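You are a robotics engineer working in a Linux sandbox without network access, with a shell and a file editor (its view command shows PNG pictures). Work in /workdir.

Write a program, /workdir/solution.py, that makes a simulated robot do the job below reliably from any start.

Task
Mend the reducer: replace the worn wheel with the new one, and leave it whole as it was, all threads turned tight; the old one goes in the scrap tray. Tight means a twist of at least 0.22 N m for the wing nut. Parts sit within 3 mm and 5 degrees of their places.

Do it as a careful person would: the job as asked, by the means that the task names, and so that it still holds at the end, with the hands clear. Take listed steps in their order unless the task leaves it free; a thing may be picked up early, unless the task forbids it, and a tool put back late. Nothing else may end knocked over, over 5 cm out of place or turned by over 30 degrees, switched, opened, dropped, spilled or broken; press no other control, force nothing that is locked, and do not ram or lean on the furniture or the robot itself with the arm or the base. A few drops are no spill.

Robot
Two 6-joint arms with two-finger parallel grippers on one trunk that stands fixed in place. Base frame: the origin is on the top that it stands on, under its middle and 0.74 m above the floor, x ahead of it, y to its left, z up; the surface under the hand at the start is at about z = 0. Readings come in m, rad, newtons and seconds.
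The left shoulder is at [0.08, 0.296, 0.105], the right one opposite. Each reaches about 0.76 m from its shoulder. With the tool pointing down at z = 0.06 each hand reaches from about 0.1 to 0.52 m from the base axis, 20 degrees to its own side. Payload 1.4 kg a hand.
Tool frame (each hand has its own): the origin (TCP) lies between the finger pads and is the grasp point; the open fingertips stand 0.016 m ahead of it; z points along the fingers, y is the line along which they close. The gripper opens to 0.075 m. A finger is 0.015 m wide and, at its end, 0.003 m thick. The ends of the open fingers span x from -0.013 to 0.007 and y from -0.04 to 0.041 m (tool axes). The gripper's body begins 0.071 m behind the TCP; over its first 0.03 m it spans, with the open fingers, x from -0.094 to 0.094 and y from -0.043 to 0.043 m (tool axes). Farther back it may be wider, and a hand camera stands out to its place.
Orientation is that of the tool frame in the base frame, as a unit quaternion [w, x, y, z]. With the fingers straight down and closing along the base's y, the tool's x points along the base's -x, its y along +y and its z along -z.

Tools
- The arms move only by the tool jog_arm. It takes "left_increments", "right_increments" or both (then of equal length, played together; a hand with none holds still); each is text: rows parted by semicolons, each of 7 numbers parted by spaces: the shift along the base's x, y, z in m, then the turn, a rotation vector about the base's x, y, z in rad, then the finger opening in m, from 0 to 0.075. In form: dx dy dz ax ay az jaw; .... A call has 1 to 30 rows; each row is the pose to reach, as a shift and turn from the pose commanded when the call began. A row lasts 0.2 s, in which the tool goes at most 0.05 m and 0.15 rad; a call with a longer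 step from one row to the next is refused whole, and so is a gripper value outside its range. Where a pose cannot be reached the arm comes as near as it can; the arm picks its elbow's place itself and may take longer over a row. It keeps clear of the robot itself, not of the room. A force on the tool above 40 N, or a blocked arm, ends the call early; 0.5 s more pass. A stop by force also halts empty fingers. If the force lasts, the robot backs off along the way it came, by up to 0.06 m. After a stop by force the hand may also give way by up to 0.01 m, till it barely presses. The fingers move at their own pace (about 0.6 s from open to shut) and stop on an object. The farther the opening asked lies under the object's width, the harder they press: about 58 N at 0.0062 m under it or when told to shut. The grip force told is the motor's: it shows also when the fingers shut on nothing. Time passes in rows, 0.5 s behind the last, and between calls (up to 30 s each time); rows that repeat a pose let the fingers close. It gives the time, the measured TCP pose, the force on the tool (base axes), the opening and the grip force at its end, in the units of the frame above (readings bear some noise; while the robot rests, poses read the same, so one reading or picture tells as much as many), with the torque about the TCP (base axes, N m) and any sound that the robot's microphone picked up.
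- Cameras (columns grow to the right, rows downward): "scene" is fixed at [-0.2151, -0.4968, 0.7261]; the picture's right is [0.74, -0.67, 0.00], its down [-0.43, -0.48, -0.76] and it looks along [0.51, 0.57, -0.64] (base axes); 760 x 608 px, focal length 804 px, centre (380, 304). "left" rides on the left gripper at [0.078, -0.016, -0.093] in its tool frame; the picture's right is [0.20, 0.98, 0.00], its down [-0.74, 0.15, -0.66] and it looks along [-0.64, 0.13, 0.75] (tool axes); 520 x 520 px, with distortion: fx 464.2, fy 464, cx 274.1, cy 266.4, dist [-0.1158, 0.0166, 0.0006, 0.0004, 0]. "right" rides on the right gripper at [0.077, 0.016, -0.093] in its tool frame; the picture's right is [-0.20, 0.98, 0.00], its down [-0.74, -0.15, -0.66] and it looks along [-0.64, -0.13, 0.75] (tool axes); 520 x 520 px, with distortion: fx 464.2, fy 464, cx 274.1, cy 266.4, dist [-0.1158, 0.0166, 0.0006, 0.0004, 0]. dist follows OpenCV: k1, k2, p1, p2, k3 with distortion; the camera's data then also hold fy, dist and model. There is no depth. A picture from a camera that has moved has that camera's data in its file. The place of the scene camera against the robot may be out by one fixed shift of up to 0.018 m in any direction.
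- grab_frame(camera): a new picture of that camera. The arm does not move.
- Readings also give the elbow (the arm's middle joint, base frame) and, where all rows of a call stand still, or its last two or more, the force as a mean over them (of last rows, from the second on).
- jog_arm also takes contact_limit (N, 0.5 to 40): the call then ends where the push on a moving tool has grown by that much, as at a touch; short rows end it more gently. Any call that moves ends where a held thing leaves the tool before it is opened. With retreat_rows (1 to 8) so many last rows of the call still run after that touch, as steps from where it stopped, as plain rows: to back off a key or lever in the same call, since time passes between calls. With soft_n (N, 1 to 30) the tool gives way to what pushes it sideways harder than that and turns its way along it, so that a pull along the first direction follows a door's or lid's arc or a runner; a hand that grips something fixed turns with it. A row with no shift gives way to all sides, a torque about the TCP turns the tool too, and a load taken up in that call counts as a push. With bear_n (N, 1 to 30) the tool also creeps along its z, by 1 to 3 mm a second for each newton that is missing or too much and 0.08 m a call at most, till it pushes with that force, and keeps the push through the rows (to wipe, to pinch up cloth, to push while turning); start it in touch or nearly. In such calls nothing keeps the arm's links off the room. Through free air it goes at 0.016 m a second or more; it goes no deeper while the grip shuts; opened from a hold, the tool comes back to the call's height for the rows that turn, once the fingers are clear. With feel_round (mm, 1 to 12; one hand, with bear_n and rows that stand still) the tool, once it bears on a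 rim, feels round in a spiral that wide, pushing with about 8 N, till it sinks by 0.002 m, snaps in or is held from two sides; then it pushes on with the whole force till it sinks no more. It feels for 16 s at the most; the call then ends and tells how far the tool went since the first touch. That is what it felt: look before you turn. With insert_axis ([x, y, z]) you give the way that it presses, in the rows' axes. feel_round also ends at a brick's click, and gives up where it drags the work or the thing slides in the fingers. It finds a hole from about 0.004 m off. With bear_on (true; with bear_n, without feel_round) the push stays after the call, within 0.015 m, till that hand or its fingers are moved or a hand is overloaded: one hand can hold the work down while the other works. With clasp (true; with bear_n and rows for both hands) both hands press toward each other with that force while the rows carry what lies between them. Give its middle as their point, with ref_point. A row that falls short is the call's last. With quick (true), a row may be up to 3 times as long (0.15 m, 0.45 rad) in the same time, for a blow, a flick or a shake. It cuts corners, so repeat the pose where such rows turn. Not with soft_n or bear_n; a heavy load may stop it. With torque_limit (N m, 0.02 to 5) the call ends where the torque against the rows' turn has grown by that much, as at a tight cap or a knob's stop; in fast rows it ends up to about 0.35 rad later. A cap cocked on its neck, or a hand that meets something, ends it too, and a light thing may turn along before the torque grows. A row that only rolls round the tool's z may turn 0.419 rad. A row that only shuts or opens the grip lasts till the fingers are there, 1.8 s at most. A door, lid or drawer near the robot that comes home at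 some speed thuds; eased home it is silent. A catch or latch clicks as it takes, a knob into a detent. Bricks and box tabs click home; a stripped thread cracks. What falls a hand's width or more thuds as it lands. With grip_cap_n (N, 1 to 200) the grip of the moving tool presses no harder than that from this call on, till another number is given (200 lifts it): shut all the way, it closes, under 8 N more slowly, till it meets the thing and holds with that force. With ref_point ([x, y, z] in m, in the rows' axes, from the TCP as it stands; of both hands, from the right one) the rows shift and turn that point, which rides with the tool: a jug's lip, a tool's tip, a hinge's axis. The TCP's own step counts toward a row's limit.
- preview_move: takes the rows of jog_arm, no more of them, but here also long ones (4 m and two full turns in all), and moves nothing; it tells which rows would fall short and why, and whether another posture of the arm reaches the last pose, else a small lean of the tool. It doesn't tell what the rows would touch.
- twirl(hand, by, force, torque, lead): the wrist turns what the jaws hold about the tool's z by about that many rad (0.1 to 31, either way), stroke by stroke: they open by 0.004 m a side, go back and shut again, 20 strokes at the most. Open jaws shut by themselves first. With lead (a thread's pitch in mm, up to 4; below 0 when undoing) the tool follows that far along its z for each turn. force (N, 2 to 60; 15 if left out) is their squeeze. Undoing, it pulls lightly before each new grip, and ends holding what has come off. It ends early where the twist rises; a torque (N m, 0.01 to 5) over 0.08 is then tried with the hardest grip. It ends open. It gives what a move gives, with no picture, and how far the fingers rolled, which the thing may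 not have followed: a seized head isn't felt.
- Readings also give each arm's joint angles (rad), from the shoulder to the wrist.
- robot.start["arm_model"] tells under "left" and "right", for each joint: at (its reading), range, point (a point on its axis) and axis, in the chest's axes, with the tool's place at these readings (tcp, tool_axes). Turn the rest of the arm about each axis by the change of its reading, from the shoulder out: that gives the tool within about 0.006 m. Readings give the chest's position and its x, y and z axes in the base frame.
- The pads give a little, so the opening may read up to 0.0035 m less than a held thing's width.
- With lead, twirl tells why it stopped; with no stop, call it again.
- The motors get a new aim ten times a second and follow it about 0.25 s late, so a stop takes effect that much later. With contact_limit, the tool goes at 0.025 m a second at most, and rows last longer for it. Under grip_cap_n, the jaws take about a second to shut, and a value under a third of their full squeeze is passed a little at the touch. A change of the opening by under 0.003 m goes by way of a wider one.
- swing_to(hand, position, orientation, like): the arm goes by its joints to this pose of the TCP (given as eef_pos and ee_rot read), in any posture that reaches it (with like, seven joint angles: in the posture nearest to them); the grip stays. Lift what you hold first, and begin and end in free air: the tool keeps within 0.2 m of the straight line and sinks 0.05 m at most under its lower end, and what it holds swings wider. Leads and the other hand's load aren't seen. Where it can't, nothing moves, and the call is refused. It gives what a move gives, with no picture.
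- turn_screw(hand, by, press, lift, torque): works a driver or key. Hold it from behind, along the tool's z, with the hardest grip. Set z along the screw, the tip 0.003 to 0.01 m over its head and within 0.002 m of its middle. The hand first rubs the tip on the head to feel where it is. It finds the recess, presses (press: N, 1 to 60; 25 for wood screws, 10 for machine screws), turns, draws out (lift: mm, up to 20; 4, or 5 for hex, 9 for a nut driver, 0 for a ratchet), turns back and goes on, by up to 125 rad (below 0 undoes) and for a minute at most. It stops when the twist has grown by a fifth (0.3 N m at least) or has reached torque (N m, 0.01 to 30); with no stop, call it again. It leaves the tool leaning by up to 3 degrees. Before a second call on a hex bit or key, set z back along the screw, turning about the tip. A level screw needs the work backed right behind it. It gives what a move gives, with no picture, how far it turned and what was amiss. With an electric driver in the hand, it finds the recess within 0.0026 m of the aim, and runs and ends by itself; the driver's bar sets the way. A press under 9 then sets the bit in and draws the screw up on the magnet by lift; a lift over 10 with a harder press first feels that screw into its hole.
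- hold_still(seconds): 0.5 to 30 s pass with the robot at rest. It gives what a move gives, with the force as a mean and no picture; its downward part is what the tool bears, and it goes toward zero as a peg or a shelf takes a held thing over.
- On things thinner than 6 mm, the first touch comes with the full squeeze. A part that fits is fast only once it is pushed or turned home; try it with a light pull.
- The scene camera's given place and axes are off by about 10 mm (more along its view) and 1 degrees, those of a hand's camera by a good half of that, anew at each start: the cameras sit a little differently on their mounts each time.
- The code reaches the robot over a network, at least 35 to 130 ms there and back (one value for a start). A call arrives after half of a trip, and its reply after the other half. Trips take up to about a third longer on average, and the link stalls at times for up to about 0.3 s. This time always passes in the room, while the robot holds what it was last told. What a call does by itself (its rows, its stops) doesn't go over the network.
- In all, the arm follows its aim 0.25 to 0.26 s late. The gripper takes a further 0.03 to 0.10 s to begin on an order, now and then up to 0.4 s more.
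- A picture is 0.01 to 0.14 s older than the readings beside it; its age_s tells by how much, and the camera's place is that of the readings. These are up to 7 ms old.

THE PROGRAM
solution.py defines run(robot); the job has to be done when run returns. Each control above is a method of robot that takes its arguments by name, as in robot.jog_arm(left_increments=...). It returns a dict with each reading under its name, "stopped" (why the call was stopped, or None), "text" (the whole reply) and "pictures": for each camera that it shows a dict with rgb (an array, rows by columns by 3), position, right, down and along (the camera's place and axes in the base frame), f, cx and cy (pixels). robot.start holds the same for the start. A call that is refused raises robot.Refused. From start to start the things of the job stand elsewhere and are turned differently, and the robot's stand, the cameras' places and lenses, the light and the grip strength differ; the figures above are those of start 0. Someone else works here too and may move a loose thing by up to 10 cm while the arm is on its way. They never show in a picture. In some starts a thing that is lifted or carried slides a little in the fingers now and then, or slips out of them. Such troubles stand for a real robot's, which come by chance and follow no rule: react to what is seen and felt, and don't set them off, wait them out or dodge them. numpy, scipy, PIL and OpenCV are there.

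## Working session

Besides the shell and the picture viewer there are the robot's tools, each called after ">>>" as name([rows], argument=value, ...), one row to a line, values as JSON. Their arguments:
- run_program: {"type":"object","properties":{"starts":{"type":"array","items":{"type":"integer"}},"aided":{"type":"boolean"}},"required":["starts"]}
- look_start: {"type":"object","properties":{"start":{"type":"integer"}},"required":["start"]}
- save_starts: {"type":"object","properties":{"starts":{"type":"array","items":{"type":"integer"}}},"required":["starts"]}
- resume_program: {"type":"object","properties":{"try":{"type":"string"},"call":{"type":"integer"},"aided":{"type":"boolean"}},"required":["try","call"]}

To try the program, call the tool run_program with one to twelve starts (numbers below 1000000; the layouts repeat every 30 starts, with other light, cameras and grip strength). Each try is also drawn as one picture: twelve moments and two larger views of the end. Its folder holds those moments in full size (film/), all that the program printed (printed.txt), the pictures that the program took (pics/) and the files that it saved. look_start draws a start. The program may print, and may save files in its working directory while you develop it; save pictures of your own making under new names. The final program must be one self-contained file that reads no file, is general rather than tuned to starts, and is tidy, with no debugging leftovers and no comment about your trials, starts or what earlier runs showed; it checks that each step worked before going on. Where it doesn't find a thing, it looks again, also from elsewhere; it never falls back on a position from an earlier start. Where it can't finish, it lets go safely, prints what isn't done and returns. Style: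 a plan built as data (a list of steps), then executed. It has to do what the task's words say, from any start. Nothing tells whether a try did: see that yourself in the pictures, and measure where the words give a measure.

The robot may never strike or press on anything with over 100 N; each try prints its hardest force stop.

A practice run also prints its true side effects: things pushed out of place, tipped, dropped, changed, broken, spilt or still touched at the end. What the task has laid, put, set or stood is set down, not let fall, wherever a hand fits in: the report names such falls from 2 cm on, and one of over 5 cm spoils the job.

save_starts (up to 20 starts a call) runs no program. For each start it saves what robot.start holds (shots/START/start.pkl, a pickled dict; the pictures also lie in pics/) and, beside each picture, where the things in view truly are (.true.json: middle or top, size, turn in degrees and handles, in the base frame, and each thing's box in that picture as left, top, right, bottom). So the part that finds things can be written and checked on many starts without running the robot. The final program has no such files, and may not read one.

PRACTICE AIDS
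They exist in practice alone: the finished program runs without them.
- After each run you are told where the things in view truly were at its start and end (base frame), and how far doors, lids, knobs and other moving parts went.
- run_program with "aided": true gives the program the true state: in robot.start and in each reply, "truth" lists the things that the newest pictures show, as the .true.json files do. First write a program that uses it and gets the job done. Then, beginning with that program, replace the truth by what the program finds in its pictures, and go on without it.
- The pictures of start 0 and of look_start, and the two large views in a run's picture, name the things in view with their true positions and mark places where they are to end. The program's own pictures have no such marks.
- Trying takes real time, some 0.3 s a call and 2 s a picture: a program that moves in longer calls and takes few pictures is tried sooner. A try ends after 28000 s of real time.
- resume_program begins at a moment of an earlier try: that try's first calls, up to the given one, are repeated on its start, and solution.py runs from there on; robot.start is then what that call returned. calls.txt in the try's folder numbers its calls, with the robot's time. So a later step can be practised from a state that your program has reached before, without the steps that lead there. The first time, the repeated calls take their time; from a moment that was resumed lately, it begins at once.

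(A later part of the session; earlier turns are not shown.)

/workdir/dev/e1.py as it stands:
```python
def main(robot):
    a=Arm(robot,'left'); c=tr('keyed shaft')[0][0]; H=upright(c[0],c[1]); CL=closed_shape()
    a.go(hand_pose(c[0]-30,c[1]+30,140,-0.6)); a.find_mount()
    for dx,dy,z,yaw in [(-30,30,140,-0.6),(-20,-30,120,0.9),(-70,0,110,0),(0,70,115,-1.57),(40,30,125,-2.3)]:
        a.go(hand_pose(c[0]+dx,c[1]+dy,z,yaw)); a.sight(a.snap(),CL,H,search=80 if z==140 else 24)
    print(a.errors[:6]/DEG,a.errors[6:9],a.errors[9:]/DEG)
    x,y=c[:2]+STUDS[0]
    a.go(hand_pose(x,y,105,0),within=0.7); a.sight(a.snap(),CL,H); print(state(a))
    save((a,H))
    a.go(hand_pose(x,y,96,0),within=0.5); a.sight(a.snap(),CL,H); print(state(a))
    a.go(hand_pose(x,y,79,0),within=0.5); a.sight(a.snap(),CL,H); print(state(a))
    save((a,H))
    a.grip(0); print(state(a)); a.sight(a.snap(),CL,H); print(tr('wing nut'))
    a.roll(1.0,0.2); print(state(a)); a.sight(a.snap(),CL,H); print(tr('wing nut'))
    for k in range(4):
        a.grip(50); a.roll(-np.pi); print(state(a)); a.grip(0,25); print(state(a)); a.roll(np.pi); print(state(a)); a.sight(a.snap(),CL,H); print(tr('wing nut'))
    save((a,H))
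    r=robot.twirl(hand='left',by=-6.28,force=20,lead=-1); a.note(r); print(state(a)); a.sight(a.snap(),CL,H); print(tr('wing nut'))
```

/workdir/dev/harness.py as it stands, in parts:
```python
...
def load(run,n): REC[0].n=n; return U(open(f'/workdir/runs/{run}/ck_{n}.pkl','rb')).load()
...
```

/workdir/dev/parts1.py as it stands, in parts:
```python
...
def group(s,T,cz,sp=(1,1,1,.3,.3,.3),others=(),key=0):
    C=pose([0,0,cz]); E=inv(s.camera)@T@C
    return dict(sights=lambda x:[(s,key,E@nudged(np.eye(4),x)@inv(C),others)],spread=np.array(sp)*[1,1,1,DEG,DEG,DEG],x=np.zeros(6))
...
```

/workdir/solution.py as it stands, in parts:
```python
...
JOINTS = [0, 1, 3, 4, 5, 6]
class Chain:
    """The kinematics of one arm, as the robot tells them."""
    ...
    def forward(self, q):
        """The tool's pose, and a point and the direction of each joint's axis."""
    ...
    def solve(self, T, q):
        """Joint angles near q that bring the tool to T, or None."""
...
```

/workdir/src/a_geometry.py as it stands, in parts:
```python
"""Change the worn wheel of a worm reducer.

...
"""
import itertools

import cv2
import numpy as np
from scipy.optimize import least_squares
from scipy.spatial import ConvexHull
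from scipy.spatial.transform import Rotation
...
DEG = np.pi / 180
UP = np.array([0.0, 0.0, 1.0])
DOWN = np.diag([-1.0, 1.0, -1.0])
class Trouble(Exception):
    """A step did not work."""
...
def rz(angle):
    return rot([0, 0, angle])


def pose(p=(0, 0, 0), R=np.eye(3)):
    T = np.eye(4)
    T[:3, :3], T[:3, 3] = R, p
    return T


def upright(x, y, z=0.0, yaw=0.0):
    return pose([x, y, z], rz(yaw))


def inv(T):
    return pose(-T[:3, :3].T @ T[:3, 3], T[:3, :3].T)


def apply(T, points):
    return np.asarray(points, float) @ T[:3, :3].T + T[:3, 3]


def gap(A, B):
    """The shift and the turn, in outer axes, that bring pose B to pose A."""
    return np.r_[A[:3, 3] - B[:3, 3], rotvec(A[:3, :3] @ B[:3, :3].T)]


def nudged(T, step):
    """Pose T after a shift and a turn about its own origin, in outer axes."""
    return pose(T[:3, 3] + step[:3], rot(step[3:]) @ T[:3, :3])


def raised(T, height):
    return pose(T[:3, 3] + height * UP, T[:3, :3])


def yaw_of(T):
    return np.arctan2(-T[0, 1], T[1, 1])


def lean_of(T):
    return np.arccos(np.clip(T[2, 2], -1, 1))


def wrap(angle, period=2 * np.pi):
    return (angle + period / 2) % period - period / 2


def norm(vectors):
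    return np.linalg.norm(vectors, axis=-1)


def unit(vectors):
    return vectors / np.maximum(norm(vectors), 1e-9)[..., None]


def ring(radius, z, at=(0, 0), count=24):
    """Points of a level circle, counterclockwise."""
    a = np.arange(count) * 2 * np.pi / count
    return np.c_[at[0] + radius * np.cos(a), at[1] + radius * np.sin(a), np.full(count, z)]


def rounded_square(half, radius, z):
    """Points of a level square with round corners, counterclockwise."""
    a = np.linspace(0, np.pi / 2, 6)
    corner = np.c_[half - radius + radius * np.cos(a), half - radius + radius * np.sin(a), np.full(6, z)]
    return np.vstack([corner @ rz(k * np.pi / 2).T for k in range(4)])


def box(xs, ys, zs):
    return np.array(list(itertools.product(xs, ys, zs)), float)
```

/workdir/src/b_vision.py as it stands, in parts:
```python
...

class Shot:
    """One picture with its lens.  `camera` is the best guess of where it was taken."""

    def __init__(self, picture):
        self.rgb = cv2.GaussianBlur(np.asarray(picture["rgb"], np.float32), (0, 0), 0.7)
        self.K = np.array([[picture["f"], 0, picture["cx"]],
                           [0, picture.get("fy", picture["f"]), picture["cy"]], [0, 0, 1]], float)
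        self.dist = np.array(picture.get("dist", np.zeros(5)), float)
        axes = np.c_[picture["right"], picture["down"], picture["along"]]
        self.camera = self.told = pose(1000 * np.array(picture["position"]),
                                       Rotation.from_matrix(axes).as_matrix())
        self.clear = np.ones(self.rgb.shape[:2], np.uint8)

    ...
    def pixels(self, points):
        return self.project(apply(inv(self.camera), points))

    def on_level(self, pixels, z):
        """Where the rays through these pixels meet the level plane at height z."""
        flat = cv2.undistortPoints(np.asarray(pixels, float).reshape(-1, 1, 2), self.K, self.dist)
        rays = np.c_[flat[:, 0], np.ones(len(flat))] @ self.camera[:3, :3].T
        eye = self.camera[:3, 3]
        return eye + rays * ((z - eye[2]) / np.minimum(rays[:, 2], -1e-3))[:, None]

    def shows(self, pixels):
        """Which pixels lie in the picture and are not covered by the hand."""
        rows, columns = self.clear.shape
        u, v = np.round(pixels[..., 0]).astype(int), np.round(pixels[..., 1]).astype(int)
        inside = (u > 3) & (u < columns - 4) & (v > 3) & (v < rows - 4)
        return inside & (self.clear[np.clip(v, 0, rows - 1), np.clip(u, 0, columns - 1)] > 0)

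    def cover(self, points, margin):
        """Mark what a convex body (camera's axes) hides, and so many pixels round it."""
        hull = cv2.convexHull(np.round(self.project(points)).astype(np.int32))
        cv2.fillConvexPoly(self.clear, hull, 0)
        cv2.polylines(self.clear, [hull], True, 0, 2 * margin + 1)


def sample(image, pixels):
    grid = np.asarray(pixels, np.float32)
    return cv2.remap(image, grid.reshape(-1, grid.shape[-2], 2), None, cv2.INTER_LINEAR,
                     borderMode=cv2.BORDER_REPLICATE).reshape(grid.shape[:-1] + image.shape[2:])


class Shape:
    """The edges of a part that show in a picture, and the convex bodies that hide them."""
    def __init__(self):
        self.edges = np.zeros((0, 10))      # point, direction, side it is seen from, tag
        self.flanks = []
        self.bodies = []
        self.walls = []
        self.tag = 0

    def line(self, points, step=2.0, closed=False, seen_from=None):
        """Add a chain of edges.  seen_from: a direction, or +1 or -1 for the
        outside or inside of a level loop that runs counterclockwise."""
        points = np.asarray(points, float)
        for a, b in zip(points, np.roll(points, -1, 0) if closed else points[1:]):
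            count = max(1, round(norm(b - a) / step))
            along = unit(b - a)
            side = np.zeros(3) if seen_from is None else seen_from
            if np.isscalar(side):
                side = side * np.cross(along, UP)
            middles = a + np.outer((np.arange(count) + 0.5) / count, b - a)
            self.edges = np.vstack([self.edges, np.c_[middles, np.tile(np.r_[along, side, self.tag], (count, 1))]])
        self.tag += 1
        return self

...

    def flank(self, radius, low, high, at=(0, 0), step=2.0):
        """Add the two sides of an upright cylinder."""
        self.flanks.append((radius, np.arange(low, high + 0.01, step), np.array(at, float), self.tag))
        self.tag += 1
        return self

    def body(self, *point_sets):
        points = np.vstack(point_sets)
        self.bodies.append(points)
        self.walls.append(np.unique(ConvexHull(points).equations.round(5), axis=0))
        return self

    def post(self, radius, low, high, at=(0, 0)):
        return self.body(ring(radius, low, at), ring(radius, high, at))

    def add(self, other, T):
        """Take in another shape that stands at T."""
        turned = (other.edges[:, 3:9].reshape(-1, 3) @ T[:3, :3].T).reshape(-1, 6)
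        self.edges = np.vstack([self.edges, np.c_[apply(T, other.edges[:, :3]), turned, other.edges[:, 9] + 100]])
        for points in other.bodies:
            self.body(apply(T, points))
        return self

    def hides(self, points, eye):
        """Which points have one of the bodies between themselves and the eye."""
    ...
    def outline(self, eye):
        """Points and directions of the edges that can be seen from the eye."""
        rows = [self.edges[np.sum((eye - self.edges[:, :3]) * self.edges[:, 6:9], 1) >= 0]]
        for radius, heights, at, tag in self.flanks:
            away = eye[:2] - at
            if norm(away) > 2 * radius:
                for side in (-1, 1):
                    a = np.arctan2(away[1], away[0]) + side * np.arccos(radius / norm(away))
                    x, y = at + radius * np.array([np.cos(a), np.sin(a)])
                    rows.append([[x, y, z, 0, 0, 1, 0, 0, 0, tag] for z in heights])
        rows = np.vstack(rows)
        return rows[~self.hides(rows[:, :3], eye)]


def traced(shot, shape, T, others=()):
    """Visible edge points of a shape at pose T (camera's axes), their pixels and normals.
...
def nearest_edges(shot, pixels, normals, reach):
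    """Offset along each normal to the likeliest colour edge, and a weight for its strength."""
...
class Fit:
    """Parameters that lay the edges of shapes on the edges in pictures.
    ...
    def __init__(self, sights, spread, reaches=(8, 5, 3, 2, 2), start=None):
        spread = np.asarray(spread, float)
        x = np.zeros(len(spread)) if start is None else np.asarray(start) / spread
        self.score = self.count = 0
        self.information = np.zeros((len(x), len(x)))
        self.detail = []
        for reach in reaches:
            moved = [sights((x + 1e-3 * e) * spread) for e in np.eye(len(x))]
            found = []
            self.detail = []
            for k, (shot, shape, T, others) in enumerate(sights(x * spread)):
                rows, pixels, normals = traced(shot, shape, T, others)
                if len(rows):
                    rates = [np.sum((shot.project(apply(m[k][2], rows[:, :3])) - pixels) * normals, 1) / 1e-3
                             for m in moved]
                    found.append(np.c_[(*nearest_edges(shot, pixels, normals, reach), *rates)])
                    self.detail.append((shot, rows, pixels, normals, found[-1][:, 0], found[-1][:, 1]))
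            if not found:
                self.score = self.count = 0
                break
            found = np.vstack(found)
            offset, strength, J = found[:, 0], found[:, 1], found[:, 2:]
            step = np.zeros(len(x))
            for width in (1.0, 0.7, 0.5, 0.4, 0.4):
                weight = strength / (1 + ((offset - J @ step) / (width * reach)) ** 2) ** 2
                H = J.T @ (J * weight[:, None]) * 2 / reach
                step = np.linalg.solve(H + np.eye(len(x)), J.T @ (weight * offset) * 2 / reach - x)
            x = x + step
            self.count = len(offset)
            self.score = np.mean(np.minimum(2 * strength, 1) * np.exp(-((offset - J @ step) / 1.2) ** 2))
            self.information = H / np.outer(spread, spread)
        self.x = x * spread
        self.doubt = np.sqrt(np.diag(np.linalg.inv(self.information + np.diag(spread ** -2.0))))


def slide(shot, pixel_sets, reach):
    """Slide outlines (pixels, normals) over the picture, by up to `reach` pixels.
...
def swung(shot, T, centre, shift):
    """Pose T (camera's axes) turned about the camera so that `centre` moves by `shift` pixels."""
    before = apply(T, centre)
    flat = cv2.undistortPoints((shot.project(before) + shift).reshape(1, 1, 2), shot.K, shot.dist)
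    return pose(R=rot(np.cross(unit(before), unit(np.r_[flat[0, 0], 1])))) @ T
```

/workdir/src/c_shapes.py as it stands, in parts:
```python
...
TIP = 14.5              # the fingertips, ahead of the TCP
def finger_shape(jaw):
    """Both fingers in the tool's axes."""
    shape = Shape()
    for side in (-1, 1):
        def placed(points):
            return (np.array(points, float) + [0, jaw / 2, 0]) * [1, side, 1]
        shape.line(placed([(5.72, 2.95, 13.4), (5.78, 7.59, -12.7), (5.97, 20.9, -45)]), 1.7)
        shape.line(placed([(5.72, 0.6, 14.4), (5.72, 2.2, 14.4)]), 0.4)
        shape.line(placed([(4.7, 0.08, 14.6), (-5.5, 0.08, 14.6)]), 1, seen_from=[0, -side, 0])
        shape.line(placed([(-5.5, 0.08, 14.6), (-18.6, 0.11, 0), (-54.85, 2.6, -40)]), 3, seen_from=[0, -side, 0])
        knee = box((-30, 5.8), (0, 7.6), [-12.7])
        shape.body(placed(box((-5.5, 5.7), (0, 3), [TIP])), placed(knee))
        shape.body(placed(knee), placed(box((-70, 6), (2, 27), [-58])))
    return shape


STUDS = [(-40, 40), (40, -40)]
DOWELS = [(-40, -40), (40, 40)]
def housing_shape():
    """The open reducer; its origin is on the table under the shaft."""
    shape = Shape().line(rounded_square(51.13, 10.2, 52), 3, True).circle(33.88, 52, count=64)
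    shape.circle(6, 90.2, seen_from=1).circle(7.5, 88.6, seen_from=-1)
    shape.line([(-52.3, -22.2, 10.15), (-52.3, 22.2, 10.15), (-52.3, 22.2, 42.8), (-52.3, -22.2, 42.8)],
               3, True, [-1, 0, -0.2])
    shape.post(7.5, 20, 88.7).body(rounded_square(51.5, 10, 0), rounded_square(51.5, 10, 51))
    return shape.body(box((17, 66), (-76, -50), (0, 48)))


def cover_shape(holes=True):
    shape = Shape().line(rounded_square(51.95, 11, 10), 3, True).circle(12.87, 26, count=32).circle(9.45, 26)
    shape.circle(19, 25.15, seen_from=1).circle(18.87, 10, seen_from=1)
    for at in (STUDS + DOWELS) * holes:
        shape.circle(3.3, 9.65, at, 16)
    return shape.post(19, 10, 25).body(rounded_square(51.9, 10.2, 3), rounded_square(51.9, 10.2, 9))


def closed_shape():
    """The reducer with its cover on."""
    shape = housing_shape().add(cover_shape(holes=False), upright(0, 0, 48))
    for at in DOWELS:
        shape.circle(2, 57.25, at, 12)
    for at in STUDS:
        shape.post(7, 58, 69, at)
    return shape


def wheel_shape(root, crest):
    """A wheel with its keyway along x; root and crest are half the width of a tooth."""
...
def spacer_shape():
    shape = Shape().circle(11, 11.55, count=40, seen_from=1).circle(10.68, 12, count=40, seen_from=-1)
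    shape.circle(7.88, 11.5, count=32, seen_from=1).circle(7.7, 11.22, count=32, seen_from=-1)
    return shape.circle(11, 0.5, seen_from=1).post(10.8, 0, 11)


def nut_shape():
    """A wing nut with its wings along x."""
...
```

View /workdir/pics/a.png

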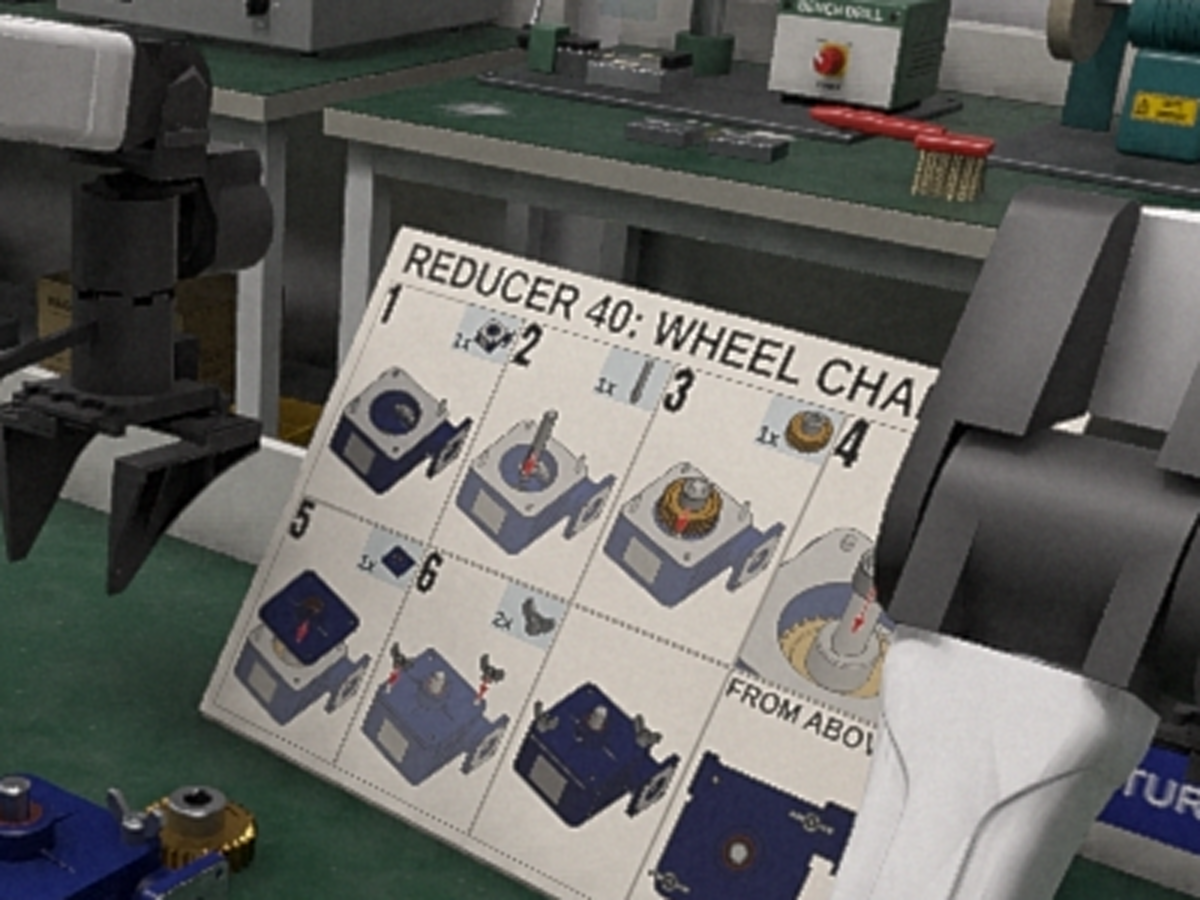

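```bash
cd /workdir && cp -r src dev/src_old && python3 - <<'E'
import re
p='src/a_geometry.py'; s=open(p).read()
s=s.replace("import itertools\n","import itertools\nimport re\n").replace("from scipy.optimize import least_squares\n","")
s=s.replace('''def lean_of(T):''','''def level(T):
    """Pose T without its lean."""
    return upright(*T[:3, 3], yaw_of(T))


def turned(T, angle):
    return nudged(T, [0, 0, 0, 0, 0, angle])


def heading(angle):
    return np.array([np.cos(angle), np.sin(angle)])


def angle_of(vector):
    return np.arctan2(vector[1], vector[0])


def lean_of(T):''')
open(p,'w').write(s)

p='src/b_vision.py'; s=open(p).read()
s=s.replace('''class Shot:''','''# Hue, its tolerance and the least saturation.
COLOURS = {"green": (140, 45, 0.09), "blue": (228, 24, 0.35), "red": (2, 14, 0.38), "gold": (40, 16, 0.38)}


class Shot:''',1)
s=s.replace('''    def cover(self, points, margin):''','''    def mask(self, colour):
        hue, saturation, value = cv2.split(cv2.cvtColor(cv2.GaussianBlur(self.rgb, (0, 0), 1), cv2.COLOR_RGB2HSV))
        middle, tolerance, least = COLOURS[colour]
        return self.clear * ((np.abs(wrap(hue - middle, 360)) < tolerance) & (saturation > least) & (value > 12))

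    def cover(self, points, margin):''')
a=s.index('    def flank('); b=s.index('    def body(')
s=s[:a]+s[b:]
s=s.replace("        self.flanks = []\n","").replace("        self.tag = 0\n","").replace("        self.tag += 1\n","")
s=s.replace("np.zeros((0, 10))      # point, direction, side it is seen from, tag","np.zeros((0, 9))       # point, direction, side it is seen from")
s=s.replace("np.r_[along, side, self.tag]","np.r_[along, side]")
s=s.replace('''        turned = (other.edges[:, 3:9].reshape(-1, 3) @ T[:3, :3].T).reshape(-1, 6)
        self.edges = np.vstack([self.edges, np.c_[apply(T, other.edges[:, :3]), turned, other.edges[:, 9] + 100]])''','''        directions = (other.edges[:, 3:].reshape(-1, 3) @ T[:3, :3].T).reshape(-1, 6)
        self.edges = np.vstack([self.edges, np.c_[apply(T, other.edges[:, :3]), directions]])''')
a=s.index("        rows = [self.edges[np.sum((eye"); b=s.index("        return rows[~self.hides(")
s=s[:a]+"        rows = self.edges[np.sum((eye - self.edges[:, :3]) * self.edges[:, 6:], 1) >= 0]\n"+s[b:]
s=s.replace('''        self.count = len(offset)
''','''        self.count = len(offset)
''')
s=s.replace('''        self.doubt = np.sqrt(np.diag(np.linalg.inv(self.information + np.diag(spread ** -2.0))))
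''','')
s+='''def refined(shot, shape, T, others, spread, axes=np.eye(3), reaches=(6, 4, 3, 2, 2)):
    """The fit of a shape that stands near T; its pose is the fit's `T`.
    spread: the likely shifts (mm) and turns (degrees) in the given axes."""
    view, frame = inv(shot.camera), pose(apply(T, shape.edges[:, :3].mean(0)), axes)

    def placed(x):
        return frame @ nudged(np.eye(4), x) @ inv(frame) @ T
    fit = Fit(lambda x: [(shot, shape, view @ placed(x), others)], np.multiply(spread, [1, 1, 1, DEG, DEG, DEG]), reaches)
    fit.T = placed(fit.x)
    fit.score *= min(1, fit.count / 30)
    return fit


def likely_poses(shot, shape, guesses, others, reach, count=3):
    """The best of some guessed poses, each shifted on its level by up to `reach` pixels."""
    outlines = [traced(shot, shape, inv(shot.camera) @ T, others)[1:] for T in guesses]
    for _, k, shift in slide(shot, outlines, reach)[:count]:
        middle = apply(guesses[k], shape.edges[:, :3].mean(0))
        yield pose(shot.on_level(shot.pixels(middle) + shift, middle[2])[0] - middle) @ guesses[k]


def spot(shot, thing, places):
    """The likeliest of these places on the table for a coloured thing, and a score from 0 to 1."""
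    places = places[shot.shows(shot.pixels(places + thing.height / 2 * UP))]
    if not len(places):
        return None, 0
    hull = np.vstack([ring(thing.radius, z, count=8) for z in (0, thing.height)])
    corners = shot.pixels(places[:, None] + hull)
    middle, half = (corners.max(1) + corners.min(1)) / 2, (corners.max(1) - corners.min(1)) / 2

    def inside(mask, scale):
        sums = cv2.integral(mask)
        (u0, v0), (u1, v1) = (np.clip(np.round(middle + side * scale * half), 0, mask.shape[::-1]).astype(int).T
                              for side in (-1, 1))
        return sums[v1, u1] - sums[v0, u1] - sums[v1, u0] + sums[v0, u0]

    def around(mask):
        return inside(mask, 1.4) - inside(mask, 1.0)
    colour, margin = shot.mask(thing.colour), around(shot.clear) + 1
    score = inside(colour, 0.9) / (3.24 * half.prod(1)) - 1.5 * around(colour) / margin
    score *= np.minimum(around(shot.mask("green")) / margin / 0.3, 1)
    return places[np.argmax(score)], score.max()


'''
open(p,'w').write(s)

p='src/c_shapes.py'; s=open(p).read()
s=s.replace('''    shape.post(7.5, 20, 88.7).body(rounded_square(51.5, 10, 0), rounded_square(51.5, 10, 51))
    return shape.body(box((17, 66), (-76, -50), (0, 48)))
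''','''    for k in range(4):
        corner = [(x, y, z) for x, y in [(0, 49), (49, 0), (51, 45), (45, 51)] for z in (0, 51)]
        for wall in (corner, box((34.5, 51.5), (-43, 43), (0, 51))):
            shape.body(wall @ rz(k * np.pi / 2).T)
    for at in STUDS:
        shape.post(3, 52, 71, at)
    return shape.post(7.5, 20, 88.7).body(box((17, 66), (-76, -50), (0, 48)))
''')
s=s.replace('''    for at in STUDS:
        shape.post(7, 58, 69, at)
    return shape
''','''    return shape
''')
s+='''def tray_shape():
    shape = Shape()
    for k, (half, length) in enumerate([(62, 68), (77, 53)] * 2):
        R = rz(k * np.pi / 2).T
        shape.line(box([half], (-length, length), [35]) @ R, 4, seen_from=UP - 0.0 * R[0])
        shape.line(box([half + 6.8], (-length, length), [34.5]) @ R, 2, seen_from=0.1 * UP - R[0])
        shape.body(box((half + 0.5, half + 6), (-length - 9, length + 9), (0, 34)) @ R)
    return shape


'''
open(p,'w').write(s)
E
cat > dev/t_spot.py <<'E'
exec(open('dev/lib.py').read())
import json,time
from types import SimpleNamespace as NS
TH={'side cover':NS(colour='blue',radius=64,height=58),'new wheel':NS(colour='gold',radius=31,height=17),'scrap tray':NS(colour='red',radius=88,height=35)}
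g=np.mgrid[0:480:6,-660:661:6].reshape(2,-1).T; places=np.c_[g,np.zeros(len(g))]; places=places[norm(places)>80]
for k in range(40):
    st=pickle.load(open(f'shots/{k}/start.pkl','rb')); s=Shot(st['pictures']['scene'])
    th={t['name']:t for t in json.load(open(glob.glob(f'shots/{k}/pics/*scene*.true.json')[0]))['things'] if 'centre' in t}
    o=[]; t0=time.time()
    for n,t in TH.items():
        p,sc=spot(s,t,places); c=np.array(th[n]['centre'][:2])*1000 if n in th else np.array([9e3,0])
        _,s2=spot(s,t,places[norm(places[:,:2]-c)>130])
        o.append('%s %.2f err %4d (else %.2f)'%(t.colour,sc,norm(p[:2]-c),s2))
    print(k,' | '.join(o),'%.2f'%(time.time()-t0))
E
python3 dev/t_spot.py
```

```text
0 blue 0.69 err   33 (else 0.32) | gold 0.45 err   33 (else 0.00) | red 0.75 err   30 (else 0.02) 0.31
1 blue 0.66 err    8 (else 0.28) | gold 0.52 err   10 (else 0.00) | red 0.52 err   33 (else 0.02) 0.31
2 blue 0.71 err   15 (else 0.05) | gold 0.61 err   15 (else 0.13) | red 0.60 err   40 (else 0.09) 0.34
3 blue 0.71 err   12 (else 0.22) | gold 0.53 err   14 (else 0.00) | red 0.77 err   13 (else 0.00) 0.29
4 blue 0.65 err    7 (else 0.11) | gold 0.59 err   15 (else 0.01) | red 0.48 err   62 (else 0.17) 0.26
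5 blue 0.73 err   20 (else 0.33) | gold 0.39 err   13 (else 0.00) | red 0.75 err   32 (else 0.03) 0.30
6 blue 0.66 err   10 (else 0.25) | gold 0.15 err   42 (else 0.00) | red 0.76 err   24 (else 0.01) 0.39
7 blue 0.66 err   18 (else 0.14) | gold 0.13 err   44 (else 0.00) | red 0.81 err   20 (else 0.11) 0.31
8 blue 0.67 err   14 (else 0.16) | gold 0.60 err   17 (else 0.02) | red 0.23 err  109 (else 0.21) 0.29
9 blue 0.65 err   18 (else 0.13) | gold 0.22 err   18 (else 0.01) | red 0.85 err   11 (else 0.00) 0.28
10 blue 0.66 err   12 (else 0.22) | gold 0.53 err   18 (else 0.24) | red 0.46 err   63 (else 0.14) 0.33
11 blue 0.68 err   30 (else 0.16) | gold 0.55 err   29 (else 0.13) | red 0.66 err   46 (else 0.04) 0.31
12 blue 0.66 err   20 (else 0.25) | gold 0.52 err   19 (else 0.00) | red 0.54 err   53 (else 0.06) 0.33
13 blue 0.72 err   11 (else 0.16) | gold 0.34 err   23 (else 0.00) | red 0.76 err   34 (else 0.25) 0.27
14 blue 0.69 err   22 (else 0.06) | gold 0.57 err   18 (else 0.11) | red 0.70 err   19 (else 0.01) 0.39
15 blue 0.68 err   26 (else 0.09) | gold 0.63 err   24 (else 0.07) | red 0.75 err   23 (else 0.03) 0.35
16 blue 0.69 err   31 (else 0.26) | gold 0.50 err   24 (else 0.00) | red 0.74 err   29 (else 0.09) 0.32
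17 blue 0.64 err   22 (else 0.12) | gold 0.53 err   17 (else 0.01) | red 0.45 err   53 (else 0.24) 0.35
18 blue 0.69 err    8 (else 0.08) | gold 0.55 err   11 (else 0.00) | red 0.73 err   16 (else 0.00) 0.33
19 blue 0.54 err   25 (else 0.10) | gold 0.58 err   17 (else 0.02) | red 0.74 err   26 (else 0.04) 0.29
20 blue 0.66 err   21 (else 0.16) | gold 0.61 err   21 (else 0.00) | red 0.44 err   66 (else 0.09) 0.27
21 blue 0.67 err   20 (else 0.23) | gold 0.43 err   27 (else 0.01) | red 0.79 err   29 (else 0.00) 0.31
22 blue 0.67 err   29 (else 0.27) | gold 0.47 err   16 (else 0.00) | red 0.64 err   14 (else 0.03) 0.33
23 blue 0.66 err   31 (else 0.22) | gold 0.53 err   26 (else 0.00) | red 0.86 err   29 (else 0.13) 0.35
24 blue 0.73 err    8 (else 0.17) | gold 0.50 err    9 (else 0.00) | red 0.27 err   17 (else 0.19) 0.33
25 blue 0.65 err   22 (else 0.19) | gold 0.55 err   26 (else 0.00) | red 0.79 err   34 (else 0.16) 0.33
26 blue 0.82 err    7 (else 0.29) | gold 0.10 err 8801 (else 0.10) | red 0.74 err   11 (else 0.13) 0.38
27 blue 0.69 err   15 (else 0.05) | gold 0.60 err   16 (else 0.34) | red 0.61 err   25 (else 0.10) 0.39
28 blue 0.63 err   32 (else 0.13) | gold 0.50 err   25 (else 0.02) | red 0.74 err   28 (else 0.11) 0.38
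29 blue 0.69 err   18 (else 0.18) | gold 0.59 err    8 (else 0.00) | red 0.23 err   99 (else 0.08) 0.28
30 blue 0.69 err   12 (else 0.22) | gold 0.56 err   19 (else 0.00) | red 0.80 err   15 (else 0.00) 0.34
31 blue 0.63 err   68 (else 0.20) | gold 0.21 err   57 (else 0.18) | red 0.73 err   78 (else 0.35) 0.37
32 blue 0.67 err   12 (else 0.24) | gold 0.60 err   10 (else 0.00) | red 0.54 err   44 (else 0.02) 0.28
33 blue 0.69 err   35 (else 0.20) | gold 0.53 err   24 (else 0.00) | red 0.77 err   18 (else 0.00) 0.31
34 blue 0.66 err   19 (else 0.14) | gold 0.55 err  816 (else 0.55) | red 0.65 err   65 (else 0.22) 0.36
35 blue 0.71 err   52 (else 0.24) | gold 0.52 err   35 (else 0.00) | red 0.72 err   57 (else 0.14) 0.32
36 blue 0.65 err   26 (else 0.25) | gold 0.49 err   29 (else 0.00) | red 0.72 err   36 (else 0.09) 0.26
37 blue 0.64 err   18 (else 0.14) | gold 0.33 err   12 (else 0.00) | red 0.79 err   13 (else 0.03) 0.30
38 blue 0.62 err   14 (else 0.21) | gold 0.56 err   11 (else 0.01) | red 0.17 err  129 (else 0.17) 0.25
39 blue 0.68 err   22 (else 0.20) | gold 0.37 err  709 (else 0.37) | red 0.84 err   15 (else 0.07) 0.37
```

```bash
cd /workdir && python3 - <<'E'
p='src/b_vision.py'; s=open(p).read()
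s=s.replace("            self.detail = []\n","").replace("        self.detail = []\n","")
s=s.replace("                    self.detail.append((shot, rows, pixels, normals, found[-1][:, 0], found[-1][:, 1]))\n","")
s=s.replace("its pose is the fit's `T`","its pose is the fit's `at`").replace("fit.T = placed","fit.at = placed")
s+='''def keyway_turn(shot, T):
    """By how many teeth (as an angle) a wheel's keyway lies off the x axis of its pose T."""
    grey, turns = shot.rgb.mean(2) + 10, np.arange(30) * 12 * DEG

    def brightness(radius):
        patch = box((radius - 0.4, radius, radius + 0.4), np.linspace(-1.5, 1.5, 5), [32])
        return np.log(sample(grey, shot.pixels(apply(T, [patch @ rz(a).T for a in turns]))))
    slot, face = brightness(9.1), brightness(11.8)
    return turns[np.argmax(np.abs(face - slot).mean(1) + 0.5 * (face - slot).mean(1))]


'''
open(p,'w').write(s)

p='src/c_shapes.py'; s=open(p).read()
s=s.replace(", 4, seen_from=UP - 0.0 * R[0])",", 4)")
s=s.replace('''STUDS = [''','''def hand_points(jaw):
    """Points on the underside of the fingers, the gripper and its camera, in the tool's axes."""
    layers = [(TIP, -6, 6, 3), (0, -19, 6, 5.5), (-13, -31, 6, 8), (-28, -44, 6, 14), (-45, -60, 6, 21)]
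    fingers = [box(np.linspace(front, back, 5), np.linspace(-1, 1, 5) * (jaw / 2 + thick), [z])
               for z, front, back, thick in layers]
    body = box(np.linspace(-90, 6, 7), np.linspace(-1, 1, 9) * max(43, jaw / 2 + 27), [-62])
    return np.vstack(fingers + [body, box(np.linspace(20, 125, 8), (-30, -15, 0, 15, 30), [-71])])


STUDS = [''')
open(p,'w').write(s)
E
cat > src/e_arm.py <<'E'
METRES = np.array([1e-3, 1e-3, 1e-3, 1, 1, 1, 1e-3])
STIFFNESS = 1e3 * np.array([120, 120, 120, 15, 15, 10])         # N mm per radian
FRICTION = 1e-3 * np.array([5.5, 10, 10, 6.5, 7, 6.5])          # how far each joint trails its aim
PLAY = DEG * np.array([0.15, 0.04, 0.02, 0.04, 0.03, 0.04])     # how far each link trails its motor
PLAY_SPREAD = DEG * np.array([0.12, 0.07, 0.07, 0.1, 0.1, 0.1])
ERROR_SPREAD = np.r_[DEG * np.array([1, 0.7, 1, 3, 3, 4]), 16, 16, 5, DEG * np.array([0.6, 1.2, 4]), PLAY_SPREAD]
SLIDE = [6, 7, 11]      # the errors that look the same as a shift and a turn of the reducer


def hand_pose(x, y, z, yaw):
    """The tool pointing down, its camera looking along `yaw`."""
    return pose([x, y, z], rz(yaw) @ DOWN)


class Arm:
    """One arm.  It learns from pictures where its tool truly is (`at`).  `errors` holds the
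    offsets of its joints, a shift and turn of the whole arm about `pivot`, and the joints' play."""

    def __init__(self, robot, side):
        self.robot, self.side = robot, side
        self.chain = Chain(robot.start, side)
        self.foot = self.chain.points[0, :2]
        self.pivot, self.calibrated = upright(*self.foot), False
        self.errors, self.doubt = np.zeros(18), np.diag(ERROR_SPREAD ** 2)
        self.q = self.chain.at
        self.note(robot.start)
        self.mount = inv(self.read) @ Shot(robot.start["pictures"][side]).camera
        self.aim, self.jaw = self.read, self.width
        self.droop, self.learning, self.weight, self.free = np.zeros(6), 0.6, 0.0, True

    def note(self, reply):
        """Take in the readings of a reply."""
        def reading(name):
            return np.array(reply[f"{self.side}_{name}"], float)
        self.read = pose(1000 * reading("eef_pos"), Rotation.from_quat(np.roll(reading("ee_rot"), -1)).as_matrix())
        self.width, self.twist = 1000 * float(reading("grip_width")), reading("moment")[2]
        told = reading("joint angles")[JOINTS]
        q = self.chain.solve(self.read, told)
        q = told if q is None else q
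        moved, self.q = q - self.q, q
        kept = np.r_[np.ones(12), 0.95 * np.exp(-np.abs(moved) / 0.015)]
        self.errors = kept * self.errors - np.r_[np.zeros(12), (1 - kept[12:]) * PLAY * np.tanh(moved / 0.004)]
        drift = np.r_[np.full(6, (0.03 * DEG) ** 2 * norm(moved[:5])), np.zeros(6)]
        self.doubt = self.doubt * np.outer(kept, kept) + np.diag(np.r_[drift, (1 - kept[12:] ** 2) * PLAY_SPREAD ** 2])

    def frame(self, errors):
        return nudged(self.pivot, errors[6:12]) @ inv(self.pivot)

    def tool(self, errors):
        return self.frame(errors) @ self.chain.forward(self.q + errors[:6] + errors[12:])[0]

    @property
    def at(self):
        return self.tool(self.errors)

    def distance(self, T):
        return norm(T[:2, 3] - self.foot)

    def bearing(self, T):
        return angle_of(T[:2, 3] - self.foot)

    def joints_for(self, T):
        """The readings at which the tool is truly at T, or None if it is out of reach."""
        first, last, bearing = self.chain.axes[0, 2], self.chain.axes[5, 2], self.bearing(T)
        guess = [first * bearing, 0.2, 1.7, 1.2, 1.57, last * wrap(yaw_of(T) - bearing)]
        q = self.chain.solve(inv(self.frame(self.errors)) @ T, guess)
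        if q is None:
            return None
        q = q - self.errors[:6] - self.errors[12:]
        return q if np.all((q > self.chain.range[:, 0] + 0.03) & (q < self.chain.range[:, 1] - 0.03)) else None

    def leaning(self, T):
        """Pose T, leaning outward as far as it takes to bring it within reach."""
        axis = np.r_[heading(self.bearing(T) - np.pi / 2), 0]
        leans = (nudged(T, np.r_[0, 0, 0, lean * axis]) for lean in np.arange(0, 0.6, 0.03))
        return next((L for L in leans if self.joints_for(L) is not None), T)

    def rows(self, aims):
        """The argument of jog_arm for a list of commanded poses, each with its opening."""
        rows = [" ".join(f"{value:.6f}" for value in np.r_[gap(aim, self.aim), jaw] * METRES) for aim, jaw in aims]
        return {f"{self.side}_increments": "; ".join(rows)}

    def barred(self, path, jaw):
        """The indices of those joint waypoints at which the arm would meet the robot."""
        text = self.robot.preview_move(**self.rows([(self.chain.forward(q)[0], jaw) for q in path]))["text"]
        short = re.search(r"fall short: rows? ([\d, ]+)", text)
        return [int(row) - 1 for row in re.findall(r"\d+", short.group(1))] if short else []

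    def send(self, aims, **options):
        """Play commanded poses; tells whether the robot took all of them."""
        reply = self.robot.jog_arm(**self.rows(aims), **options)
        self.note(reply)
        self.aim, self.jaw = aims[-1]
        whole = not reply["stopped"] and "out of reach" not in reply["text"]
        if not whole:
            self.aim, self.learning = self.chain.forward(self.q + self.sag(self.q))[0], 0.7
        if reply["stopped"]:
            raise Trouble(f"the {self.side} arm was stopped: {reply['stopped']}")
        return whole

    def sag(self, q):
        """How far each joint hangs behind its aim under the weight of the arm and its load."""
        tool, points, axes = self.chain.forward(q)
        return self.droop + self.weight * np.cross(axes, tool[:3, 3] - points)[:, 2] / STIFFNESS

    def drive(self, path, pace=35.0, free=True, quick=False):
        """Follow joint waypoints at `pace` mm a row, aiming past each by what friction holds back.
        A plain number in the path is a new opening.  free: the hand touches nothing."""
        start = self.chain.solve(self.aim, self.q)
        aim, jaw, before, q, aims = self.q if start is None else start, self.jaw, self.q, self.q, []
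        wind = np.clip(aim - q - self.sag(q), -FRICTION, FRICTION)
        excess = (aim - q - self.sag(q) - wind) * (free and self.free)
        for goal in path:
            if np.isscalar(goal):
                aims += aims[-1:] + [(self.chain.forward(aim)[0], goal)]
                jaw = goal
                continue
            wind += (FRICTION * np.sign(goal - q) - wind) * (1 - np.exp(-np.abs(goal - q) / 0.004))
            excess *= np.exp(-np.abs(goal - q) / 0.03)
            end = np.clip(goal + self.sag(goal) + wind + excess, *(self.chain.range + [0.013, -0.013]).T)
            way = [self.chain.forward(between)[0] for between in np.linspace(aim, end, 5)]
            steps = np.array([gap(b, a) for a, b in zip(way, way[1:])])
            count = 4 * max(norm(steps[:, :3]).max() / pace, norm(steps[:, 3:]).max() / (0.42 if quick else 0.14))
            aims += [(self.chain.forward(between)[0], jaw) for between in np.linspace(aim, end, int(count) + 2)[1:]]
            aim, before, q = end, q, goal
        self.free = False
        if all([self.send(aims[k:k + 30], quick=quick) for k in range(0, len(aims), 30)]) and free:
            moved = self.q - before
            sure = 1 - np.exp(-(moved / 0.01) ** 2)
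            self.droop += self.learning * sure * (aim - self.q - FRICTION * np.sign(moved) - self.sag(self.q))
            self.learning, self.free = max(0.2, self.learning * (1 - 0.35 * sure[1:3].mean())), True

    def go(self, *poses, within=None, **options):
        """Take the tool through these true poses; with `within`, correct it till it is that near the last."""
        path = [T if np.isscalar(T) else self.joints_for(T) for T in poses]
        if any(q is None for q in path):
            raise Trouble(f"the {self.side} arm cannot reach a pose")
        self.drive(path, **options)
        if within:
            for attempt in range(8):
                if self.miss(poses[-1]) < within * (1 + 0.1 * attempt):
                    return
                self.go(poses[-1])
            if self.miss(poses[-1]) > within + 2:
                raise Trouble(f"the {self.side} hand does not get to its place")

    def miss(self, T):
        error = gap(T, self.at)
        return max(norm(error[:2]), 0.6 * abs(error[2]), 50 * norm(error[3:]))

    def snap(self):
        """A picture from the hand's camera, with the fingers marked."""
        shot = Shot(self.robot.grab_frame(camera=self.side)["pictures"][self.side])
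        shot.camera = self.at @ self.mount
        for body in finger_shape(self.width).bodies:
            shot.cover(apply(inv(self.mount), body), 3)
        shot.clear[465:] = 0
        return shot

    def find_mount(self):
        """Measure where the camera sits on the hand, from the fingers at three openings."""
        views, told = [], self.mount
        for jaw in (30, 55, 75):
            self.go(jaw)
            shot, shape = self.snap(), finger_shape(self.width)
            shot.clear[:465] = 1
            views.append((shot, shape))
        guesses = [raised(inv(told), depth) for depth in np.arange(-16, 17, 2.0)]
        fits = []
        for _, k, shift in slide(shot, [traced(shot, shape, T)[1:] for T in guesses], 64)[:3]:
            seen = nudged(guesses[k], np.r_[shift * guesses[k][2, 3] / shot.K[0, 0], 0, 0, 0, 0])
            fits.append(Fit(lambda x: [(*view, inv(nudged(told, x)), ()) for view in views],
                            [5, 5, 5] + [0.3 * DEG] * 3, (12, 8, 5, 3, 2, 2), gap(inv(seen), told)))
        best = max(fits, key=lambda fit: fit.score)
        if best.score > 0.6:
            self.mount = nudged(told, best.x)
        return best.score > 0.6

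    def sight(self, shot, shape, T, others, slip=0.3, search=0):
        """Correct the arm's errors by a picture of a shape that stands at T, give or take `slip`.
        search: how many pixels off it may show.  Tells whether it was seen."""
        def seen(errors):
            return inv(self.tool(errors) @ self.mount) @ T

        def sights(x):
            return [(shot, shape, expected @ nudged(np.eye(4), root @ x) @ inv(centre), others)]
        centre, doubt = pose([0, 0, 55]), self.doubt.copy()
        doubt[SLIDE, SLIDE] += np.square([slip, slip, slip / 80])
        expected = seen(self.errors) @ centre
        J = np.transpose([gap(inv(expected) @ seen(self.errors + 1e-5 * e) @ centre, np.eye(4)) / 1e-5
                          for e in np.eye(18)])
        floor = np.diag(np.r_[0.08, 0.08, 0.15, np.full(3, 0.08 * DEG)] ** 2)
        root = np.linalg.cholesky(4 * J @ doubt @ J.T + 9 * floor)
        if search:
            guesses = [raised(seen(self.errors), depth) @ upright(0, 0, 0, turn * DEG)
                       for turn in range(-15, 16, 3) for depth in (-14, 0, 14)]
            starts = [gap(inv(expected) @ swung(shot, guesses[k], centre[:3, 3], shift) @ centre, np.eye(4))
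                      for _, k, shift in slide(shot, [traced(shot, shape, G, others)[1:] for G in guesses], search)[:3]]
            fit = max((Fit(sights, np.ones(6), (12, 8, 6, 4, 3, 2, 2), np.linalg.solve(root, start))
                       for start in starts), key=lambda fit: fit.score)
        else:
            fit = Fit(sights, np.ones(6))
        if fit.score < 0.6 or fit.count < 25:
            return False
        noise = root @ np.linalg.inv(fit.information / 2 + 1e-3 * np.eye(6)) @ root.T + floor
        gain = doubt @ J.T @ np.linalg.inv(J @ doubt @ J.T + noise)
        measured, prior = expected @ nudged(np.eye(4), root @ fit.x), self.errors
        for _ in range(4):
            left = gap(inv(seen(self.errors) @ centre) @ measured, np.eye(4))
            self.errors = prior + gain @ (left + J @ (self.errors - prior))
        doubt = (np.eye(18) - gain @ J) @ doubt
        self.doubt, shot.camera = (doubt + doubt.T) / 2, self.at @ self.mount
        return True

    def shed_slide(self):
        """Drop the errors that a move of the reducer explains; gives that move."""
        before = self.frame(self.errors)
        self.errors[SLIDE] = 0
        return self.frame(self.errors) @ inv(before)


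E
cat > src/f_things.py <<'E'
# ---------------------------------------------------------------- what is on the table

YAWS = np.arange(36) * 10 * DEG
PITCH = 1.0             # of the studs' thread


class Thing:
    """Something that stands on the table or rides on a `carrier`: the reducer, the tray or a hand.
    It looks the same after a turn by `period`; radius and height are those of its bulk."""

    def __init__(self, name, shape, radius, height, period, colour=None):
        self.name, self.shape, self.radius, self.height = name, shape, radius, height
        self.period, self.colour = period, colour
        self.carrier = self.local = None

    @property
    def at(self):
        return self.carrier.at @ self.local if self.carrier else self.local

    def put(self, T, carrier=None):
        self.carrier, self.local = carrier, inv(carrier.at) @ T if carrier else T

    def turns(self):
        """Turns to try when looking for it."""
        count = int(self.period * self.radius / 6 + 0.5)
        return np.arange(-count, count + 1) * self.period / (2 * count + 1)


class Part(Thing):
    """A part that slides on the shaft or a stud.

    width, opening: of the fingers when they hold it and when they let it go
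    hold, grips:    the TCP's height over its foot, and the hand's possible yaws against its own
    seat:           its place in the reducer
    peg, rest:      the heights of its foot where it meets the shaft or stud, and where it stops sliding
    """

    def __init__(self, *look, width, opening, hold, grips, weight, seat, peg, rest):
        super().__init__(*look)
        self.width, self.opening, self.hold, self.grips, self.weight = width, opening, hold, grips, weight
        self.seat, self.peg, self.rest = seat, peg, rest
        self.local = seat

    def grip_pose(self, T, yaw):
        return hand_pose(*T[:3, 3] + self.hold * UP, yaw)


def wing_nut(name, stud):
    return Part(name, nut_shape(), 18, 22, np.pi, width=12.7, opening=44, hold=17, grips=YAWS[::18],
                weight=0.2, seat=upright(*stud, 58), peg=71, rest=64)


def side_cover():
    return Part("cover", cover_shape(), 64, 12, np.pi / 2, "blue", width=37.2, opening=56, hold=28,
                grips=YAWS[::9] + np.pi / 4, weight=2.5, seat=upright(0, 0, 48), peg=90, rest=48)


def spacer():
    return Part("spacer", spacer_shape(), 11, 12, 0, width=20.9, opening=38, hold=17.5, grips=YAWS,
                weight=0.2, seat=upright(0, 0, 50), peg=90, rest=50)


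def wheel(name, root, crest):
    return Part(name, wheel_shape(root, crest), 31, 17, 12 * DEG, "gold", width=29.3, opening=38, hold=36.7,
                grips=YAWS, weight=4, seat=upright(0, 0, 18), peg=90, rest=18)


def trunk():
    thing = Thing("trunk", Shape().post(52, 0, 48).post(42, 48, 95), 52, 95, 0)
    thing.put(np.eye(4))
    return thing


class Table:
    """A map of the table: `bare` marks the cells in which its green top has been seen."""

    CELL = 4

    def __init__(self):
        self.places = np.mgrid[-80:560:self.CELL, -720:720:self.CELL, 0:1][..., 0].transpose(1, 2, 0).astype(float)
        self.bare = np.zeros(self.places.shape[:2], bool)

    def note(self, shot):
        pixels = shot.pixels(self.places)
        self.bare |= shot.shows(pixels) & (sample(cv2.erode(shot.mask("green"), np.ones((5, 5))), pixels) > 0)

    def cells(self, points):
        index = np.round((points[..., :2] - self.places[0, 0, :2]) / self.CELL).astype(np.int32)
        return tuple(np.clip(index, 0, np.subtract(self.bare.shape, 1)).T)

    def heights(self, things, margin):
        """How high the things reach in each cell, each made wider by `margin`."""
        heights = np.zeros(self.bare.shape, np.float32)
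        bodies = [apply(thing.at, body) for thing in things for body in thing.shape.bodies]
        for body in sorted(bodies, key=lambda body: body[:, 2].max()):
            hull = cv2.convexHull(np.column_stack(self.cells(body)[::-1]).astype(np.int32))
            cv2.fillConvexPoly(heights, hull, body[:, 2].max())
        size = 2 * round(margin / self.CELL) + 1
        return cv2.dilate(heights, cv2.getStructuringElement(cv2.MORPH_ELLIPSE, (size, size)))

    def free_places(self, radius, things, arms, near, count=5):
        """Places for a part that all these arms reach; those with most room, and near a point, first."""
        clear = self.bare & (self.heights(things, 0) == 0)
        room = self.CELL * cv2.distanceTransform(clear.astype(np.uint8), cv2.DIST_L2, 5)
        merit = np.minimum(room, max(radius + 35, 70)) - 0.1 * norm(self.places[..., :2] - near)
        usable = (room > radius + 10) & (self.places[..., 0] > 90)
        for arm in arms:
            distance = norm(self.places[..., :2] - arm.foot)
            usable &= (distance > 180) & (distance < 395)
            merit -= 0.15 * np.maximum(distance - 300, 0)
        for _ in range(count):
            if usable.any():
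                place = self.places[usable][np.argmax(merit[usable])]
                usable &= norm(self.places - place) > 30
                yield upright(*place)


E
cat > src/g_bench.py <<'E'
# ---------------------------------------------------------------- looking and moving about

SEEN = 0.5              # the least score of a fit that is believed
REACH = 385             # how far from its foot an arm works with ease


class Bench:
    """Knows the arms and the things, finds the things and moves the hands between them.
    `main` is the arm that works on the reducer, `arm` the one in use."""

    def __init__(self, robot):
        self.robot, self.table = robot, Table()
        self.arms = [Arm(robot, side) for side in ("left", "right")]
        self.main = self.arm = None
        self.open_shape, self.closed_shape = housing_shape(), closed_shape()
        self.reducer = Thing("reducer", self.closed_shape, 64, 58, np.pi / 2, "blue")
        self.tray = Thing("scrap tray", tray_shape(), 88, 35, np.pi, "red")
        self.nuts = [wing_nut("first wing nut", STUDS[0]), wing_nut("second wing nut", STUDS[1])]
        self.cover, self.spacer = side_cover(), spacer()
        self.worn, self.new = wheel("worn wheel", 1.16, 0.39), wheel("new wheel", 1.89, 0.95)
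        self.parts = [*self.nuts, self.cover, self.spacer, self.worn, self.new]
        self.things = [trunk(), self.reducer, self.tray, *self.parts]
        self.scene_error = np.zeros(3)

    @property
    def held(self):
        return next((part for part in self.parts if part.carrier in self.arms), None)

    def besides(self, *things):
        """All other things whose places are known."""
        return [thing for thing in self.things if thing not in things and thing.local is not None]

    def put(self, thing, T, carrier=None):
        thing.put(T, carrier)
        self.reducer.shape = self.closed_shape if self.seated(self.cover) else self.open_shape

    def seated(self, part):
        return part.carrier is self.reducer and part.local[2, 3] < part.rest + 1.5

    # moving

    def travel(self, goal, jaw=None, within=None):
        """Go up, round the arm's foot over everything in the way, and down to the goal."""
        arm, part = self.arm, self.held
        points = hand_points(max(jaw or 0, arm.width))
        if part:
            points = np.vstack([points, apply(part.local, np.vstack([ring(r, 0) for r in np.linspace(0, part.radius + 5, 5)]))])
        ends = np.array([(arm.distance(T), arm.bearing(T), wrap(yaw_of(T) - arm.bearing(T)), T[2, 3])
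                         for T in (arm.at, goal)])
        out, around, roll, _ = np.abs(ends[1] - ends[0])
        count = int(max(np.hypot(out, around * ends[:, 0].max()) / 30, roll / 0.27)) + 2
        way = [hand_pose(*arm.foot + r * heading(a), z, a + w) for r, a, w, z in np.linspace(*ends, count)]
        heights = np.maximum(self.table.heights(self.besides(part), 16), 35 if arm.calibrated else 115)
        needs = [T[2, 3] + max(0, 10 - self.clearance(apply(T, points), heights)) for T in way]
        tops = np.minimum(np.maximum.accumulate(needs), np.maximum.accumulate(needs[::-1])[::-1])
        way = [arm.leaning(raised(T, top - T[2, 3])) for T, top in zip(way, tops)]
        arm.go(way[0], way[0] if jaw in (None, arm.jaw) else jaw, *way[1:], arm.leaning(goal),
               within=within, quick=not part)

    def clearance(self, points, heights):
        return np.min(points[:, 2] - heights[self.table.cells(points)])

    def withdraw(self, outward=0.25):
        """Bring the hand close to its own foot, high up, turned away from the middle by `outward`."""
        bearing = outward * np.sign(self.arm.foot[1])
        self.travel(hand_pose(*self.arm.foot + 175 * heading(bearing), 145, bearing), None if self.held else 75)

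    def use(self, arm):
        if self.arm not in (None, arm):
            self.withdraw()
        self.arm = arm
        if self.main and not arm.calibrated:
            self.calibrate()

    def arms_for(self, T):
        """The arms, the better one for working at T first."""
        return sorted(self.arms, key=lambda arm: 0 if arm is self.main and arm.distance(T) < REACH else arm.distance(T))

    # looking

    def snap(self):
        shot = self.arm.snap()
        if self.arm.calibrated and not self.held:
            self.table.note(shot)
        return shot

    def view(self, thing, turn, above):
        """A picture of a thing from so far above it, and from so far round it."""
        arm, middle = self.arm, raised(thing.at, thing.height)
        yaw = arm.bearing(middle) + turn
        away = middle[:2, 3] - (0.65 * above - 16) * heading(yaw) - arm.foot
        place = arm.foot + unit(away) * np.clip(norm(away), 150, 345 if arm.calibrated else 320)
        if norm(away) > 345:
            yaw = angle_of(middle[:2, 3] - place + 60 * heading(yaw))
        height = max(middle[2, 3] + above, 0 if arm.calibrated else 140)
        self.travel(hand_pose(*place, height, yaw), None if self.held else 75)
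        return self.snap()

    def in_front(self, shot, *things):
        """What may hide these things in a picture."""
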